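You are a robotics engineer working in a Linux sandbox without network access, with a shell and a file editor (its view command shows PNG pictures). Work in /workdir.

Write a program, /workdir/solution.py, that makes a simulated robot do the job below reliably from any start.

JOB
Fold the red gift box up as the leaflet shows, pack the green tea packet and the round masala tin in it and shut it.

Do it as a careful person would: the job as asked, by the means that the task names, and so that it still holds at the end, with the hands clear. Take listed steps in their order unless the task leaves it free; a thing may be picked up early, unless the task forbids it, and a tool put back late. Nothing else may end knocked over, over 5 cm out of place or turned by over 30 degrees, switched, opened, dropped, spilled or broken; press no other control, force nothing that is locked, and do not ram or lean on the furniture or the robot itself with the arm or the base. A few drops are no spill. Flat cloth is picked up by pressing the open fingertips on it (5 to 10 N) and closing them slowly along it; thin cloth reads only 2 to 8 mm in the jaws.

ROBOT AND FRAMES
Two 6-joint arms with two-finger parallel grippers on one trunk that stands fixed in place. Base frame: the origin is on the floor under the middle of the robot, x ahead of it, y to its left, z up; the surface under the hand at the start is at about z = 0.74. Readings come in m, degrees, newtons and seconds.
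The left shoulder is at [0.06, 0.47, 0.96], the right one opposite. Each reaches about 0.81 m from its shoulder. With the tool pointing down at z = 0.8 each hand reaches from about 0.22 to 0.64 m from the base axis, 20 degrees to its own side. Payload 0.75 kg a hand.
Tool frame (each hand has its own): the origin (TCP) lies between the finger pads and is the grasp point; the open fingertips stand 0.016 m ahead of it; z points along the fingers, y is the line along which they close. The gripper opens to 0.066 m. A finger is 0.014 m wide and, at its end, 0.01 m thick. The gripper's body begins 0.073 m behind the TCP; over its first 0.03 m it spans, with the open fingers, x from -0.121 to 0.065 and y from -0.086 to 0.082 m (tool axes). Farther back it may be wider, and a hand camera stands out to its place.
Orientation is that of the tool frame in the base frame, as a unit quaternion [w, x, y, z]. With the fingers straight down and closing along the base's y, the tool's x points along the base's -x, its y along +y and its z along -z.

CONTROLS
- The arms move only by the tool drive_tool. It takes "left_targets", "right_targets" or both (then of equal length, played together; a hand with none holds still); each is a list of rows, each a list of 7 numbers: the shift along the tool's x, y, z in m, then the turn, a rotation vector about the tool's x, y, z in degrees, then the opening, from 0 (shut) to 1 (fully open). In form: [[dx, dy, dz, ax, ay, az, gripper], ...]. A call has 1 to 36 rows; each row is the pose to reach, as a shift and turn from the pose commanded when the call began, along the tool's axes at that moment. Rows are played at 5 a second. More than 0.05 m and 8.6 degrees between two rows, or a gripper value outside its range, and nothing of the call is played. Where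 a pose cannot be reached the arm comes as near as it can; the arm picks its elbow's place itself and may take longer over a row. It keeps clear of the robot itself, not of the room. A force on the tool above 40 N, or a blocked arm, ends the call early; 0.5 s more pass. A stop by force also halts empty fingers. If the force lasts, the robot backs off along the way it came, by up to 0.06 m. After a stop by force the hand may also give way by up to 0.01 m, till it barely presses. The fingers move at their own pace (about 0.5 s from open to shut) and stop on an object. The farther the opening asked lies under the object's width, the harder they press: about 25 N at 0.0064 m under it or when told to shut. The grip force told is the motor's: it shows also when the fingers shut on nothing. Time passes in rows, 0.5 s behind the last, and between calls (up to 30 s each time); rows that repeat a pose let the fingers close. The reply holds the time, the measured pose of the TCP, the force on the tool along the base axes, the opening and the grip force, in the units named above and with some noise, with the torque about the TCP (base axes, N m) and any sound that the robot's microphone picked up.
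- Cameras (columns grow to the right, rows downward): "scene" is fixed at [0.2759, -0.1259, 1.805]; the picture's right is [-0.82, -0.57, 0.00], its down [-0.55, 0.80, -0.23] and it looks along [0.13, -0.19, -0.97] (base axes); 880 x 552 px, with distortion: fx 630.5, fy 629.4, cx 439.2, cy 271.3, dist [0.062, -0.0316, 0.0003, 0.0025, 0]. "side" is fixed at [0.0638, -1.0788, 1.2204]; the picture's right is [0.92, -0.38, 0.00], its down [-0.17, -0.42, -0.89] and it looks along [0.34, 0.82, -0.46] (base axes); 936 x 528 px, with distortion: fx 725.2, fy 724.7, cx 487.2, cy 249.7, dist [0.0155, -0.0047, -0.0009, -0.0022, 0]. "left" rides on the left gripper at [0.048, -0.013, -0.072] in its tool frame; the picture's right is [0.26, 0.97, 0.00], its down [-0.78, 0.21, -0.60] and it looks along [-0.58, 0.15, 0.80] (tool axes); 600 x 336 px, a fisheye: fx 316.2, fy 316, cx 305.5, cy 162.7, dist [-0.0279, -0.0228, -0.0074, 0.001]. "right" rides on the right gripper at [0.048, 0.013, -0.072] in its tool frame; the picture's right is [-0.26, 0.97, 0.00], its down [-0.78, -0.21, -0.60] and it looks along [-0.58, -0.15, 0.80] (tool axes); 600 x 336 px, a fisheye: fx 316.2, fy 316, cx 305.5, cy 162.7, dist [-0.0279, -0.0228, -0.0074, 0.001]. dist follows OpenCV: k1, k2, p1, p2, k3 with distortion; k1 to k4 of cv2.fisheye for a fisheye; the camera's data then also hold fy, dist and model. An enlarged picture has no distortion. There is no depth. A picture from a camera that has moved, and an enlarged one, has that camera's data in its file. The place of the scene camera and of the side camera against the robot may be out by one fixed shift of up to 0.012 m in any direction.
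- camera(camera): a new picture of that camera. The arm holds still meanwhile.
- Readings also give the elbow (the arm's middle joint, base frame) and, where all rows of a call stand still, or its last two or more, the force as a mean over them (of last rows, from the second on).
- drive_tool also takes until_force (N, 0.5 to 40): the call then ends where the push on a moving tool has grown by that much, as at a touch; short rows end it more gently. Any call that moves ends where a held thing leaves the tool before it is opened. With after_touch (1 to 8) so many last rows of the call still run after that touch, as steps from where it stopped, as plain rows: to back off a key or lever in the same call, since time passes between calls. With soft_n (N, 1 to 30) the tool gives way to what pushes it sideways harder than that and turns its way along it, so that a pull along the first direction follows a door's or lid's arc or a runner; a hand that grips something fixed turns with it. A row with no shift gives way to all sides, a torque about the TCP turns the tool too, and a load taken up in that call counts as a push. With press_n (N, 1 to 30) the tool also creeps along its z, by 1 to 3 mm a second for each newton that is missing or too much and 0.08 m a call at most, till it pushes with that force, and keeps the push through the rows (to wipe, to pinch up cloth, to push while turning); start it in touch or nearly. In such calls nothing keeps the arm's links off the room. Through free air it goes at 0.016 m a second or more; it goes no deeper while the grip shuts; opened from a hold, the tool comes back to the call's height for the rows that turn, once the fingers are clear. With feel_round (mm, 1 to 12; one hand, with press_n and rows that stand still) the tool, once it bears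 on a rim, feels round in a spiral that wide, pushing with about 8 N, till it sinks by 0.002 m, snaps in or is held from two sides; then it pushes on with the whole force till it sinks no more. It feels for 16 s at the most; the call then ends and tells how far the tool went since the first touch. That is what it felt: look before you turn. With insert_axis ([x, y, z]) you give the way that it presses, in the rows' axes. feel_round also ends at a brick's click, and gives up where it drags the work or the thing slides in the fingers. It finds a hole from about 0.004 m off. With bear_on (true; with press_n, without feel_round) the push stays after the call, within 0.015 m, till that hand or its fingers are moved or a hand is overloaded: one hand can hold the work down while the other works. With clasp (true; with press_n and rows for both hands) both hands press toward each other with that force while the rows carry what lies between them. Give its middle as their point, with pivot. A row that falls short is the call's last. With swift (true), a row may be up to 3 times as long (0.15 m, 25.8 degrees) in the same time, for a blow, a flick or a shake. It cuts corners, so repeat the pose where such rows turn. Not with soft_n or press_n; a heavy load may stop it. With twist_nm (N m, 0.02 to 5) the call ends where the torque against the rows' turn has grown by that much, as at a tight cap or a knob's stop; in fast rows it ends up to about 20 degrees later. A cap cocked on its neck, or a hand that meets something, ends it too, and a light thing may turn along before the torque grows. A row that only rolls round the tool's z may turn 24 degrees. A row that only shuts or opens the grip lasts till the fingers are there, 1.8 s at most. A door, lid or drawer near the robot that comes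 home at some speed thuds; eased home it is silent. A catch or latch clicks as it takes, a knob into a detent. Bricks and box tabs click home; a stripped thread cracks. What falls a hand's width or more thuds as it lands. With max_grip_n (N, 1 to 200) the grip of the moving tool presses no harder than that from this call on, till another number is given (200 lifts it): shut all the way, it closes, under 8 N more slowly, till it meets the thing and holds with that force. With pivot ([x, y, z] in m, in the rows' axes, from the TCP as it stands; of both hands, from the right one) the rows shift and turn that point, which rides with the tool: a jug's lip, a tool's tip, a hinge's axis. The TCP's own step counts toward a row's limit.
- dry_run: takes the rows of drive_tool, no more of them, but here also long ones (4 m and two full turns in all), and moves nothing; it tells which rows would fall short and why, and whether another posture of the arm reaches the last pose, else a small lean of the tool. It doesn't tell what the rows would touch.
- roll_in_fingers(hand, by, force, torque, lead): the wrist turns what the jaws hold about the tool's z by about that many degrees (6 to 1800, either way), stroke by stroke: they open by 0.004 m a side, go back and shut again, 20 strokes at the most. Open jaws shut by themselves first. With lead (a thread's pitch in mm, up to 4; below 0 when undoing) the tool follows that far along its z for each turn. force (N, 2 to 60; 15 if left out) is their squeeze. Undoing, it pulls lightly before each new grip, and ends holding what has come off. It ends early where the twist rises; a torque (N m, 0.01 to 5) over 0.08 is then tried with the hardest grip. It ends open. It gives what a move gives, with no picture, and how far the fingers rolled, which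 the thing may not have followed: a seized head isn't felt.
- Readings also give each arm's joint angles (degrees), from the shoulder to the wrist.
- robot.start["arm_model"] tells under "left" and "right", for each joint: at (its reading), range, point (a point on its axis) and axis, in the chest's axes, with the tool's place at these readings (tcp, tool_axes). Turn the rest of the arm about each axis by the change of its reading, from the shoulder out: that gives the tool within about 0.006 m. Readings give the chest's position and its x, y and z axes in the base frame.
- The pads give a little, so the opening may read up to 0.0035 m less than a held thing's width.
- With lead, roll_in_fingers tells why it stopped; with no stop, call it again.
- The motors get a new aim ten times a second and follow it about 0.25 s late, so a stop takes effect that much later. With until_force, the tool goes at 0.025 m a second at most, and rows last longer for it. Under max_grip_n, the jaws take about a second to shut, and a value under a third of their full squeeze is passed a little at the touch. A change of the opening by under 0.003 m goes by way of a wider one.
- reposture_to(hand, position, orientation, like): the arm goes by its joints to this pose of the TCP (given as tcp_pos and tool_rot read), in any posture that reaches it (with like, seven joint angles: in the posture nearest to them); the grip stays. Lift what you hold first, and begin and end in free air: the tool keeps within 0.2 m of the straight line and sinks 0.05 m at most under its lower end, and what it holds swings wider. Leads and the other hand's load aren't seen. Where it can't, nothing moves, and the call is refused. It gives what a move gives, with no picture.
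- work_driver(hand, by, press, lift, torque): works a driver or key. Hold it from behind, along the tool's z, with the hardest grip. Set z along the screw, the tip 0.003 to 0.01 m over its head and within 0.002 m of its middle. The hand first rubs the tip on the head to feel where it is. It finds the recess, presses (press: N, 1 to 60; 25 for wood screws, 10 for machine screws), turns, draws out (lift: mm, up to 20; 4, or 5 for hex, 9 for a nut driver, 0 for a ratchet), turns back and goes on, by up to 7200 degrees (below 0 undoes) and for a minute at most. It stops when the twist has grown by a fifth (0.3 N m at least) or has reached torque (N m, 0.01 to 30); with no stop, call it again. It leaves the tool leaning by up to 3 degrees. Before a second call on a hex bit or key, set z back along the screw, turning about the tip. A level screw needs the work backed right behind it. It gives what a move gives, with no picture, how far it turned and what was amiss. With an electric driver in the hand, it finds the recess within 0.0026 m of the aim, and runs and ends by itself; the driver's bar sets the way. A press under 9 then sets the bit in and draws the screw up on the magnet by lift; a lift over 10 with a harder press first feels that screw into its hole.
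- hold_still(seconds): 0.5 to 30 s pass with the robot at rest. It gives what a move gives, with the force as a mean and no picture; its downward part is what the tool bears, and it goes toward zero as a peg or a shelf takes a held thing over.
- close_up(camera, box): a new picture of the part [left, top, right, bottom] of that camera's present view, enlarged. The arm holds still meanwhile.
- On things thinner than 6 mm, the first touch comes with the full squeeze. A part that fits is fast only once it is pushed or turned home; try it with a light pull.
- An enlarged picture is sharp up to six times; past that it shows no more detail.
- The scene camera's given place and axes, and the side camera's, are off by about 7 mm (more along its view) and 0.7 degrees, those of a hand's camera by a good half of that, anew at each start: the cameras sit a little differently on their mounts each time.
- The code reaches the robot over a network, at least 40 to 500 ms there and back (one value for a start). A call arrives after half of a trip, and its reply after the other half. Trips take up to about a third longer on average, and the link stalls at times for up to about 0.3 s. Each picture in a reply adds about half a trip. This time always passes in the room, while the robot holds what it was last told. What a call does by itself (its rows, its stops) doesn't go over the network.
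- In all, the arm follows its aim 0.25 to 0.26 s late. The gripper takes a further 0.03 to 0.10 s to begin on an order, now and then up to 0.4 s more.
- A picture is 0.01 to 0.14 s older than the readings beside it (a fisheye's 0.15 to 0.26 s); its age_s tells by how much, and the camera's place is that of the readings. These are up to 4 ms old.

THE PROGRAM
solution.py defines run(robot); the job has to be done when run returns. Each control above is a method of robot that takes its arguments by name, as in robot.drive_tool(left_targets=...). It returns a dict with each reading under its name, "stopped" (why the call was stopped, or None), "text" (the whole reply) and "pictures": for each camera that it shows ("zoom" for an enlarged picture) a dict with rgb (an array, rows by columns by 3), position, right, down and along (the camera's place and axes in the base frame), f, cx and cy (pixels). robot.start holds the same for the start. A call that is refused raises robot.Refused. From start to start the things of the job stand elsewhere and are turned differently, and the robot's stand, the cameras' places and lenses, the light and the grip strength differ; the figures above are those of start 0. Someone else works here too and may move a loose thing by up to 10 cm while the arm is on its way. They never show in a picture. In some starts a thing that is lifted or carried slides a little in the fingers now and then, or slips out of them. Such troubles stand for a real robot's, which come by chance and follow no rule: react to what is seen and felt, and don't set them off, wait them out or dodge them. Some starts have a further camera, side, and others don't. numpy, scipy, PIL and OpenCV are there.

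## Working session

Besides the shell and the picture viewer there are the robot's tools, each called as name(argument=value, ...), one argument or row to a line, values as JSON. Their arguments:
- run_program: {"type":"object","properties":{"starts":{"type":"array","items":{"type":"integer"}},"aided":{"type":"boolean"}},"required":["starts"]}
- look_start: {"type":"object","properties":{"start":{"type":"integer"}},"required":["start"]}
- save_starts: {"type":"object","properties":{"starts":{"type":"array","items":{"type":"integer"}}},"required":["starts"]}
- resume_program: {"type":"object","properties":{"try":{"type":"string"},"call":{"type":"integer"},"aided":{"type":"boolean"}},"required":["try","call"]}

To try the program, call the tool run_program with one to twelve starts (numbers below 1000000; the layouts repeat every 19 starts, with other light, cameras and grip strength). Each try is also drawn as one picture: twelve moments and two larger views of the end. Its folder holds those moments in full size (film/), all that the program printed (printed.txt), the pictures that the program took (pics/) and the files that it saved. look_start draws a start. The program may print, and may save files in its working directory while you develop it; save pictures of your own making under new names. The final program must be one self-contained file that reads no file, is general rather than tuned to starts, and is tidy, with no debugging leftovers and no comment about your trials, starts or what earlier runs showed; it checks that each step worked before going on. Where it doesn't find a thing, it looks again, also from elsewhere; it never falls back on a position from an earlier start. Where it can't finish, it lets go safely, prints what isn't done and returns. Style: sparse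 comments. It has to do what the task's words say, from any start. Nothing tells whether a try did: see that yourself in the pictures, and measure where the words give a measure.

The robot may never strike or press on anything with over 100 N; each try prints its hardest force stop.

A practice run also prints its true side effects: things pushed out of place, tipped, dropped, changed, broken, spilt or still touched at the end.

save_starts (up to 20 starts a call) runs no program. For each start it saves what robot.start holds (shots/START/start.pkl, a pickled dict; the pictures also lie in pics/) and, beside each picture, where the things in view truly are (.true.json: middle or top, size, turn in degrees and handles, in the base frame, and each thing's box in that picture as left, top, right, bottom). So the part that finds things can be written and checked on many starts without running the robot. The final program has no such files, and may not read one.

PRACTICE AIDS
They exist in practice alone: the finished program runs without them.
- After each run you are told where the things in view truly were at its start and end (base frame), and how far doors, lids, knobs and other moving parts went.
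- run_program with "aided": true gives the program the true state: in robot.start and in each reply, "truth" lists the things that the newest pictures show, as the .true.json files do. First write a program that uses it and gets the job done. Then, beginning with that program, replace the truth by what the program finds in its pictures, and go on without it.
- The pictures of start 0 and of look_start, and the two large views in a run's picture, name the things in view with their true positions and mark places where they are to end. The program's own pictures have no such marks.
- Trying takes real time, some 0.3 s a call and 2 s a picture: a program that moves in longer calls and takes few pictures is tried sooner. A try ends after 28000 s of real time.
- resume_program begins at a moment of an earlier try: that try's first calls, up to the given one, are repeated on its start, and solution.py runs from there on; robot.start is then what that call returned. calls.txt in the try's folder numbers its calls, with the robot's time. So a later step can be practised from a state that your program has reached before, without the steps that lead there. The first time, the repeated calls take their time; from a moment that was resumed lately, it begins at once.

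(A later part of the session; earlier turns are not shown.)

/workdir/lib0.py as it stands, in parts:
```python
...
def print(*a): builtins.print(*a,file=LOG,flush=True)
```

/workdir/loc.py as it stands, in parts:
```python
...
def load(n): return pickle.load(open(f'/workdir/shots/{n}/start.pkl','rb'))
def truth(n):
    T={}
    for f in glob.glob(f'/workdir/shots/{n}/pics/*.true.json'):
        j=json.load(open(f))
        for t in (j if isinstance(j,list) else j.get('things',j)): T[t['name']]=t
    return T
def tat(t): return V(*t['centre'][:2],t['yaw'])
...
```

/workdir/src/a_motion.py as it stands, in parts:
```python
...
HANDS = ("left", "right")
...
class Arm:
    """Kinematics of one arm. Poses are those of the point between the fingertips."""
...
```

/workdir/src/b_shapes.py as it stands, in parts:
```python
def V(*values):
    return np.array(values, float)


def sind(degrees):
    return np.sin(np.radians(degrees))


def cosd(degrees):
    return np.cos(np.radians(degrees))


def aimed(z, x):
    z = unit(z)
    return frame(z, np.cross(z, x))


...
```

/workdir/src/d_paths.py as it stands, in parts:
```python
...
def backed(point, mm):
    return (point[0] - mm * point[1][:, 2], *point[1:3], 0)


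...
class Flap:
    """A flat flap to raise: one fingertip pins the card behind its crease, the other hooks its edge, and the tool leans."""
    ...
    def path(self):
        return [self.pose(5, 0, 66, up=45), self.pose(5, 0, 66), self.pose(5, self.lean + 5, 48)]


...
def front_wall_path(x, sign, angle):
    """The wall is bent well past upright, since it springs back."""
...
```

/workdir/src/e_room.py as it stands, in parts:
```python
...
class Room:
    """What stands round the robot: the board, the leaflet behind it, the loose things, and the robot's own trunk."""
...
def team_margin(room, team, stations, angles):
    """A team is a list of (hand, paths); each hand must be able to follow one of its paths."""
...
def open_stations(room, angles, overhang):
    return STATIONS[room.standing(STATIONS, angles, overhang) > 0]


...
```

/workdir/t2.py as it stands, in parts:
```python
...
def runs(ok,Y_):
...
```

```bash
cd /workdir
cat src/e_room.py; cat loc.py mock.py
```

```text
class NoRoom(Trouble):
    pass


class Room:
    """What stands round the robot: the board, the leaflet behind it, the loose things, and the robot's own trunk."""

    def __init__(self, arms):
        self.arms, self.board, self.things = arms, None, {}

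    def thing_points(self, without=None):
        points = [to_world(at, np.insert(np.vstack([rim_points(THINGS[name], 25)[:, :2], THINGS[name][::3]] if name == TEA else THINGS[name][::3]), 2, 17, 1))
                  for name, at in self.things.items() if name != without]
        return np.vstack([V(9, 9, 9), *points])

    def off_board(self, points):
        """By how many mm the farthest of the points lies beyond the board's edge."""
        return (np.abs(to_local(self.board, points.reshape(-1, 3))[:, :2]) - (420, 210)).max(-1).reshape(points.shape[:-1]).max(-1)

    def open_air(self, points):
        """Distance in mm from the trunk, the shoulders and the leaflet."""
        x, y, z = np.moveaxis(points * 1000, -1, 0)
        gap = np.minimum(np.max([x - 172, np.abs(y) - 655, np.abs(z - 813) - 33], 0), np.maximum(np.hypot(x - 60, np.abs(y) - 470) - 105, np.abs(z - 950) - 130))
        if self.board is not None:
            across = to_local(self.board, points.reshape(-1, 3))[:, 1].reshape(x.shape)
            gap = np.minimum(gap, 222 + 0.5 * (z - 746) - across)
        return np.minimum(gap, 600 - y).min(-1)

    def clearance(self, arm, q, blocks, points):
        """For postures q: the least gap in mm from hand and forearm to the room and to points, and the hand's corners."""
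        p, R, joints, _ = arm.links(q)
        hand = p[..., None, :] + corners(blocks) @ np.swapaxes(R, -1, -2) / 1000
        gap = np.minimum(self.open_air(hand), gap_to(blocks, (points - p[..., None, :]) @ R * 1000).min(-1))
        wrist = joints[..., 4, :] - arm.shoulder
        return np.minimum(np.minimum(gap, forearm_gap(joints, points)), 1000 * np.hypot(wrist[..., 0], wrist[..., 1]) - 175), hand

    def margin(self, hand, path, stations, tall=None, points=None, continuous=False):
        """For each station and each bend of the wrist, how many degrees the path keeps from the arm's limits."""
        arm, keys = self.arms[hand], key_poses(path)
        P, R = to_world(stations, np.array([k[0] for k in keys])), place(stations)[1][..., None, :, :] @ np.array([k[1] for k in keys])
        blocks, low, result = gripper(max(k[2] for k in keys)), [k[0][2] < 7 for k in keys], []
        for flip in (False, True):
            q, room = arm.ik(P, R, flip)
            room = np.degrees(np.minimum(room, np.abs(q[..., 4]) - 0.15).min(-1))
            room[np.ptp(q, axis=-2).max(-1) > 4.4] = -9
            if continuous:
                room[(np.abs(np.diff(q, axis=-3)).max((-1, -2, -3)) > 1)] = -9
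            ok = room > 0
            if ok.any():
                gap, outline = self.clearance(arm, q[ok], blocks, self.thing_points() if points is None else points)
                if tall is not None:
                    gap = np.minimum(gap, forearm_gap(arm.links(q[ok])[2], to_world(stations[ok], tall)[:, None]))
                if any(low) and points is None:
                    gap[:, 0] = np.minimum(gap[:, 0], 4 - self.off_board(outline[:, low, :16].reshape(len(gap), -1, 3)))
                room[ok] = np.minimum(room[ok], (gap.min(-1) - 8) / 1.5)
            result.append(room)
        return np.stack(result, -1)

    def standing(self, stations, angles, overhang):
        """By how many mm the box at these stations keeps clear; its base may jut out over the board's edge by overhang."""
        points = dots(angles)
        outer = points[ConvexHull(points + 0.01 * np.sin(np.arange(points.size)).reshape(-1, 3)).vertices]
        gap = np.minimum(self.open_air(to_world(stations, outer)), overhang - self.off_board(to_world(stations, V((86, 56, 0), (-86, 56, 0), (86, -56, 0), (-86, -56, 0)))))
        ok = gap > 0
        near = cKDTree(points[points[:, 2] < 30, :2]).query(to_local(stations[ok], self.thing_points())[..., :2], distance_upper_bound=60)[0]
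        gap[ok] = np.minimum(gap[ok], near.min(-1) - 20)
        return gap

    def route(self, hand, goal, blocks, points):
        """Postures that lead from the arm's aim to goal, clear of points. The wrist flips only between two of them."""
        arm = self.arms[hand]
        ends = [arm.aim, goal]
        nodes = list(ends)
        for q in ends:
            p, R = arm.fk(q)
            outward = unit((arm.shoulder - p) * (1, 1, 0)) + 0.6 * X
            for shift in (0.05 * Z, 0.12 * Z, 0.22 * Z, -0.1 * R[:, 2], 0.06 * Z + 0.12 * outward, 0.18 * Z + 0.12 * outward):
                nodes += [n for n, room in [arm.ik(p + shift, R, q[4] < 0)] if room > 0.02]
        for x, y, z, tilt in ((0.3, 0.42, 1.0, 0), (0.34, 0.33, 1.1, 40), (0.36, 0.45, 1.05, 40), (0.36, 0.15, 1.12, 45)):
            p = V(x, y * np.sign(arm.shoulder[1]), z)
            R = rot(np.cross(p - arm.shoulder, Z), tilt) @ DOWN
            nodes += [n for n, room in (arm.ik(p, R, flip) for flip in (False, True)) if room > 0.02]

        def gaps(q):
            gap, outline = self.clearance(arm, q, blocks, points)
            return np.minimum(gap, (outline[..., 2].min(-1) - BOARD_Z) * 1000)

        allowed, tips = gaps(np.array(ends)) - 3, arm.fk(np.array(ends))[0]

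        def lack(a, b):
            q = np.linspace(a, b, int(length(a, b) / 0.06) + 3)
            if a[4] * b[4] < 0:
                return np.max(45 - gaps(q))
            away = np.linalg.norm(arm.fk(q)[0][:, None] - tips, axis=-1)
            return np.max(np.minimum((allowed + 250 * away).min(1), 22) - gaps(q))

        def length(a, b):
            return np.abs((a - b) * (2, 2, 2, 1, 1, 1)).max()

        queue, reached = [(0, 0, True, [0])], set()
        while queue:
            cost, worst, checked, trail = heapq.heappop(queue)
            if trail[-1] in reached:
                continue
            if not checked:
                short = max(lack(nodes[trail[-2]], nodes[trail[-1]]), 0)
                heapq.heappush(queue, (cost + 0.7 * short, max(worst, short), True, trail))
            elif trail[-1] == 1:
                if worst > 20:
                    break
                return [nodes[i] for i in trail]
            else:
                reached.add(trail[-1])
                for i in set(range(len(nodes))) - reached:
                    heapq.heappush(queue, (cost + 0.1 + length(nodes[trail[-1]], nodes[i]), worst, False, trail + [i]))
        raise Trouble("the %s hand has no free way" % hand)


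def forearm_gap(joints, points):
    a, d = joints[..., 2:3, :], joints[..., 4:5, :] - joints[..., 2:3, :]
    t = np.clip(((points - a) * d).sum(-1) / (d * d).sum(-1), 0, 1)
    return 1000 * np.linalg.norm(points - a - t[..., None] * d, axis=-1).min(-1) - 30


def turn_between(a, b):
    return (b - a + 180) % 360 - 180


def distance(a, b):
    """Between places of the box, in mm, with a degree counted as 2.5 mm."""
    return np.hypot(1000 * np.linalg.norm((a - b)[..., :2], axis=-1), 2.5 * turn_between(a[..., 2], b[..., 2]))


STATIONS = np.stack(np.meshgrid(np.arange(0.24, 0.6, 0.015), np.arange(-0.5, 0.25, 0.02), np.arange(-180, 180, 7.5)), -1).reshape(-1, 3)


def tall_points(angles):
    points = dots(angles)
    return points[points[:, 2] > 150][::2] if points[:, 2].max() > 160 else None


def team_margin(room, team, stations, angles):
    """A team is a list of (hand, paths); each hand must be able to follow one of its paths."""
    worst, tall = np.full(len(stations), 99.0), tall_points(angles)
    for hand, paths in team:
        ok = worst > 0
        if ok.any():
            worst[ok] = np.minimum(worst[ok], np.max([room.margin(hand, path, stations[ok], tall).max(-1) for path in paths], 0))
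    return worst


def has_handle(angles):
    return angles.get("front", 0) > 50


def wall_grips(room, ways, angles):
    """Ways for one hand to hold the box by its front wall, each as (margin, grips, way)."""
    handles = wall_handles(angles["front"])
    for hand in HANDS:
        for k, handle in enumerate(handles):
            margins = room.margin(hand, [handle], ways, tall_points(angles), continuous=True).min(1)
            for way, flip in np.argwhere(margins > 1.5):
                yield min(margins[way, flip], 12) - 0.3 * k - 2 * flip - 20 * (hand == "left"), {hand: (handle, flip)}, ways[way]


def flat_grips(room, ways):
    """Ways for both hands to press the flat blank, well apart. One hand will do if the blank needn't turn."""
    for way in ways[:4]:
        options = []
        for hand in HANDS:
            handles = flat_handles(to_local(way[len(way) // 2], room.arms[hand].shoulder)[0])
            margins = [room.margin(hand, [handle], way[::2])[:, 0].min() for handle in handles]
            options.append([(margin, handle) for margin, handle in zip(margins, handles) if margin > 1.5])
            if np.ptp(way[:, 2]) < 5:
                yield from ((min(margin, 12), {hand: (handle, 0)}, way) for margin, handle in options[-1])
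        for a, left in options[0]:
            for b, right in options[1]:
                apart = (to_world(way, left[0]) - to_world(way, right[0]))[:, 0, 1].min()
                if apart > 0.13:
                    yield min(a, b, 12) + 10 * apart, {"left": (left, 0), "right": (right, 0)}, way


def find_slide(room, start, goal, angles):
    """The hands' grips, each a handle and a bend of the wrist, and a row of stations that take the box to goal; or None."""
    t = np.linspace(0, 1, 17)[:, None]
    turn = turn_between(start[2], goal[2])
    along, across = place(room.board)[1].T[:2]
    bends = ((0, 0), (0, -0.02), (0, -0.04), (0, 0.04), (0.07, 0), (-0.07, 0), (0.07, -0.05), (0.07, 0.04), (0, -0.08))
    ways = np.array([start + np.r_[goal[:2] - start[:2], total] * t + np.minimum(2 * np.sin(np.pi * t), 1) * (a * along + b * across)
                     for total in (turn, turn - 360 * np.sign(turn)) if abs(total) < 250 for a, b in bends])
    clear = room.standing(ways.reshape(-1, 3), angles, 25).reshape(ways.shape[:-1])
    ways = ways[(clear > min(clear[0, 0] - 1, 0)).all(-1)]
    found = [] if not len(ways) else list(wall_grips(room, ways, angles) if has_handle(angles) else flat_grips(room, ways))
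    return max(found, key=lambda f: f[0] - 0.03 * distance(f[2][1:], f[2][:-1]).sum())[1:] if found else None


def open_stations(room, angles, overhang):
    return STATIONS[room.standing(STATIONS, angles, overhang) > 0]


def good_stations(room, at, angles, teams, near):
    """Stations that suit one of the teams, the best first, as (cost, station, team). Staying put is cheapest."""
    stations = np.vstack([at, open_stations(room, angles, -3)])
    cost = 70 + 0.15 * distance(stations, at) + (0 if near is None else 0.8 * distance(stations, V(*near)))
    cost[0] -= 70 if room.standing(at[None], angles, 12)[0] > -15 else -200
    found = []
    for chunk in np.array_split(np.argsort(cost), len(cost) // 400 + 1):
        if len(found) > 30 and cost[chunk[0]] > min(f[0] for f in found):
            break
        margins = np.array([team_margin(room, team, stations[chunk], angles) for team in teams])
        found += [(cost[i] + 14 * max(9 - m.max(), 0), stations[i], m.argmax()) for i, m in zip(chunk, margins.T) if m.max() > 1.5]
    spread = []
    for entry in sorted(found, key=lambda f: f[0]):
        if len(spread) < 14 and all(distance(entry[1], other[1]) > 18 + 3 * len(spread) for other in spread):
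            spread.append(entry)
    return spread


def plan_station(room, at, angles, teams, near=None):
    """A team's index and the next slide toward a good station for it; no slide if the box may stay."""
    goals = good_stations(room, at, angles, teams, near)
    if not goals:
        raise NoRoom("there is no place on the board where the hands reach the box")

    def direct(goals):
        for _, station, team in goals:
            slide = None if distance(station, at) < 1 else find_slide(room, at, station, angles)
            if slide or distance(station, at) < 1:
                return team, slide
        return None

    def by_a_stop():
        stops = open_stations(room, angles, 5)
        legs = np.c_[distance(stops, at), distance(stops, goals[0][1])]
        for stop in stops[np.argsort(legs.sum(1) + 0.3 * legs.max(1))[:2000:50]]:
            slide = find_slide(room, at, stop, angles)
            if slide and any(find_slide(room, stop, goal[1], angles) for goal in goals[:2]):
                return goals[0][2], slide
        return None

    best = sum(goal[0] < goals[0][0] + 90 for goal in goals)
    plan = direct(goals[:best]) or (not has_handle(angles) and direct(good_stations(room, at, angles, teams, None))) or by_a_stop() or direct(goals[best:])
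    if not plan:
        raise NoRoom("the box can't be slid to a place where the hands reach it")
    return plan
import pickle,sys,json,glob,time
for _f in sorted(glob.glob('/workdir/src/[a-y]_*.py')): exec(open(_f).read())
np.set_printoptions(precision=3,suppress=True,linewidth=200)
def note(*a): pass
def load(n): return pickle.load(open(f'/workdir/shots/{n}/start.pkl','rb'))
def truth(n):
    T={}
    for f in glob.glob(f'/workdir/shots/{n}/pics/*.true.json'):
        j=json.load(open(f))
        for t in (j if isinstance(j,list) else j.get('things',j)): T[t['name']]=t
    return T
def tat(t): return V(*t['centre'][:2],t['yaw'])
def draw(fit,k,scale=1):
    v=fit.views[k]; im=cv2.resize(v.picture['rgb'][...,::-1],None,fx=scale,fy=scale); _,_,_,e=fit.edges(k)
    if not len(e[0]): return im
    st,off,sight=responses(v,*e,1.5); hit=(st*np.exp(-.25*(off/1.5)**2)).max(1)>.22
    for q,h,s,d in zip(v.pixels(e[0]),hit,sight,e[2]):
        if abs(q).max()<2000: cv2.circle(im,tuple(((q+.5)*scale).astype(int)),2,((255,255,0) if d else (0,255,0)) if h else (255,0,0) if s else (0,160,255),-1)
    return im
def tile(ims,cols,w,f='v/m.png'):
    ims=[cv2.resize(i,(w,int(w*.62)),interpolation=cv2.INTER_AREA) for i in ims]; ims+=[ims[0]*0]*(-len(ims)%cols)
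    cv2.imwrite('/workdir/'+f,np.vstack([np.hstack(ims[i:i+cols]) for i in range(0,len(ims),cols)]))
from loc import *
import traceback
_g={}
for _f in sorted(glob.glob('/workdir/src/[a-y]_*.py')): exec(compile(open(_f).read(),_f,'exec'))
class Fake:
    class Refused(Exception): pass
    def __init__(s,n):
        s.start=load(n); s.r={k:v for k,v in s.start.items() if k!='pictures'}; s.a={h:Arm(s.start,h) for h in HANDS}; s.t=0; s.n=0; s.min={h:0 for h in HANDS}
        s.r.update(text='',stopped=None)
    def put(s,h,p,R,q=None):
        a=s.a[h]; q=a.nearest(p+TIP*R[:,2],R,a.q if q is None else q)[0]; x,y,z,w=Rot.from_matrix(R).as_quat()
        s.r.update({h+'_tcp_pos':p,h+'_tool_rot':[w,x,y,z],h+'_joint angles':np.insert(np.degrees(q*a.sign),2,0)}); a.read(s.r)
    def drive_tool(s,max_grip_n=None,**k):
        for key,rows in k.items():
            h=key.split('_')[0]; p0,R0=s.a[h].told; p0=p0-TIP*R0[:,2]; last=np.zeros(7); assert 1<=len(rows)<=36
            for r in rows:
                r=np.array(r); assert np.linalg.norm(r[:3]-last[:3])<.0501,('step',r,last)
                assert np.degrees(np.linalg.norm(log(exp(np.radians(last[3:6])).T@exp(np.radians(r[3:6])))))<8.6; last=r
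                s.put(h,p0+R0@r[:3],R0@exp(np.radians(r[3:6])))
            s.r[h+'_grip_width']=max(r[6]*OPEN,s.min[h])
        s.t+=len(rows)/5+.8; s.n+=1; return dict(s.r)
    def reposture_to(s,hand,position,orientation,like):
        w,x,y,z=orientation; s.put(hand,np.array(position),Rot.from_quat([x,y,z,w]).as_matrix(),np.radians(like)[JOINTS]*s.a[hand].sign); s.t+=5; s.n+=1; return dict(s.r)
    def hold_still(s,seconds): s.t+=seconds+.3; s.n+=1; return dict(s.r)
    def camera(s,camera): s.t+=.5; s.n+=1; return {'pictures':s.start['pictures']}
def find_thing(view,name,near,span,height=0): return V(*near),.9
Body.settle=lambda s,*a,**k: setattr(s.robot,'t',s.robot.t+1.5)
class Mock(Job):
    def find_blank(s): return None
    def calibrate(s,hand):
        s.park(partner(hand)); s.park(hand); s.find_blank(); vs=s.viewpoints(hand,15 if hand=='right' else 11); s.out+=' %d views'%len(vs)
        for q in vs: s.travel(hand,q,OPEN)
        s.park(hand); s.calibrated.add(hand)
    def find_thing(s,name):
        if name in s.room.things: s.out+=' RAKED'; s.room.things[name]=s.room.things[name]+(-.06,.035,0)
        else: s.room.things[name]=tat(s.T[name])
    def check_things(s): pass
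    def glance(s,h): s.robot.t+=2
    def has(s,h,n): return True
    def look(s,hand='right',focus=(0,0,30)):
        q=s.lookout(hand,focus,0); s.out+=' L' if q is not s.arm[hand].aim else ' NOLOOKOUT'; s.travel(hand,q); s.unsure=[]; s.robot.t+=3; return [None]
    def slide(s,grips,way): s.out+=' [%s %s]'%(' '.join(h[0]+str(g[0][0][:2].round()) for h,g in grips.items()),way[-1]); super().slide(grips,way)
    def pick(s,name,*g): s.out+=' pick%s'%(g,); super().pick(name,*g)
    def set_down(s,hand,path,at=None): s.out+=' down%s'%(at,); super().set_down(hand,path,at)
    def achieve(s,step,*args,**k):
        if step.__name__==UPTO: raise Trouble('end')
        s.out=''; t0,c0=s.robot.t,time.process_time()
        def logged(*a):
            try: return step(*a)
            except Trouble as e: s.out+='\n     TROUBLE %s %s'%(e,[f.name for f in traceback.extract_tb(e.__traceback__)][1:6]); raise
        try: super().achieve(logged,*args,moves=4+2*(step.__name__ in('clear_place',)))
        finally:
            if VERB or 'TROUBLE' in s.out or 'NOLOOK' in s.out: print('  ',step.__name__,*args,'sim %.0f cpu %.0f'%(s.robot.t-t0,time.process_time()-c0),re.sub(' +',' ',s.out),flush=True)
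VERB='-v' in sys.argv
import os; UPTO=os.environ.get('UPTO')
if __name__=='__main__':
  for n in map(int,[a for a in sys.argv[1:] if a!='-v']):
    r=Fake(n); j=Mock(r); j.T={**truth(n%19+19*(n<19)),**truth(n)}; j.at=tat(j.T['red gift box']); j.room.board=tat(j.T['grey work board']); c0=time.process_time()
    j.eyes.view=lambda *a,**k: None
    print('LAYOUT',n,flush=True); j.work(); print('  total sim %.0f calls %d cpu %.0f'%(r.t,r.n,time.process_time()-c0),flush=True)
```

```bash
cd /workdir; cp -r src src_bak_1935; cat > t20.py <<'EOF'
from loc import *
def on_ear(end,s,wall,ear,opening=0,push=0,sk=30,sg=1):
    t=V(0,end*cosd(wall),sind(wall)); e=cosd(ear)*s*X+sind(ear)*V(0,-end*sind(wall),cosd(wall))
    return (V(s*83.3,end*56,1)+33*t+29*e,aimed(-cosd(sk)*e-sind(sk)*t,-t*sg),opening,push)
def wp(end,s,top,**k):
    turns=V(0,15,30,60,80,95,115,134,142,146); ears=V(56,52,45,25,5,-5,-12,-20,-26,-28)
    P=[on_ear(end,s,w,e,**k) for w,e in zip(turns,ears) if w<=top]
    return {'enter':[backed(P[0],42)],'b':P,'l':[backed(on_ear(end,s,min(86,top*.55),0 if top>90 else 20,36,**k),50)]}
def ef(end,s): return [Flap((s*83.3,end*79),s*X,52,sign*Y).path() for sign in(-1,1)]
n=16; st=load(n); arms={h:Arm(st,h) for h in HANDS}; room=Room(arms); room.board=tat(truth(n)['grey work board'])
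S=open_stations(room,{},5); S=S[::3]; print(len(S))
def rep(name,team):
    m=team_margin(room,team,S,{}); ok=m>2
    ys=sorted(set(S[ok,2])); runs=[]
    for y in ys:
        if runs and y-runs[-1][1]<16: runs[-1][1]=y
        else: runs.append([y,y])
    print(name,ok.sum(),'best %.0f'%m.max(),S[m.argmax()],' '.join('%.0f..%.0f'%tuple(r) for r in runs)); return m
M={}
for s in(1,-1):
    rep('P1 front ear %d'%s,[('right',ef(-1,s))])
    M['b',s]=rep('back %d'%s,[('right',ef(1,s)),('right',[wp(1,s,150)])])
    M['f',s]=rep('front full %d'%s,[('right',ef(-1,s)),('right',[wp(-1,s,150)])])
    M['p',s]=rep('front 80 %d'%s,[('right',ef(-1,s)),('right',[wp(-1,s,80)])])
    M['q',s]=rep('front 60 %d'%s,[('right',ef(-1,s)),('right',[wp(-1,s,60)])])
ways=[(x,sign,32) for x in(40,-40) for sign in(1,-1)]
M['w']=rep('grab',[('right',[front_wall_path(*w) for w in ways])])
for k in'fpq':
    m=np.maximum(M[k,1],M[k,-1]); 
    if k!='f': m=np.minimum(m,M['w'])
    print(k,(m>2).sum(),(np.minimum(m,np.maximum(M['b',1],M['b',-1]))>2).sum())
EOF
OMP_NUM_THREADS=1 python3 t20.py
```

```text
5100
P1 front ear 1 1942 best 36 [ 0.33 -0.36 75.  ] -180..-128 -105..172
back 1 149 best 16 [  0.33  -0.28 -97.5 ] -172..-165 -135..-75 90..120
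front full 1 147 best 21 [  0.39  -0.14 -60.  ] -68..-38 90..172
front 80 1 302 best 23 [  0.36  -0.1  -52.5 ] -68..-30 75..172
front 60 1 365 best 25 [  0.405  -0.12  -60.   ] -68..-15 82..172
P1 front ear -1 1672 best 36 [  0.345  -0.44  142.5  ] -180..-75 -52..172
back -1 364 best 24 [ 0.525 -0.34  82.5  ] -82..-8 60..142
front full -1 189 best 16 [ 0.33 -0.32 82.5 ] 8..15 38..105
front 80 -1 335 best 26 [ 0.36 -0.32 75.  ] 8..8 30..120
front 60 -1 348 best 26 [ 0.36 -0.32 75.  ] -135..-112 8..8 30..112
grab 1827 best 33 [   0.435   -0.32  -165.   ] -180..-112 -68..172
f 336 0
p 435 2
q 512 6
```

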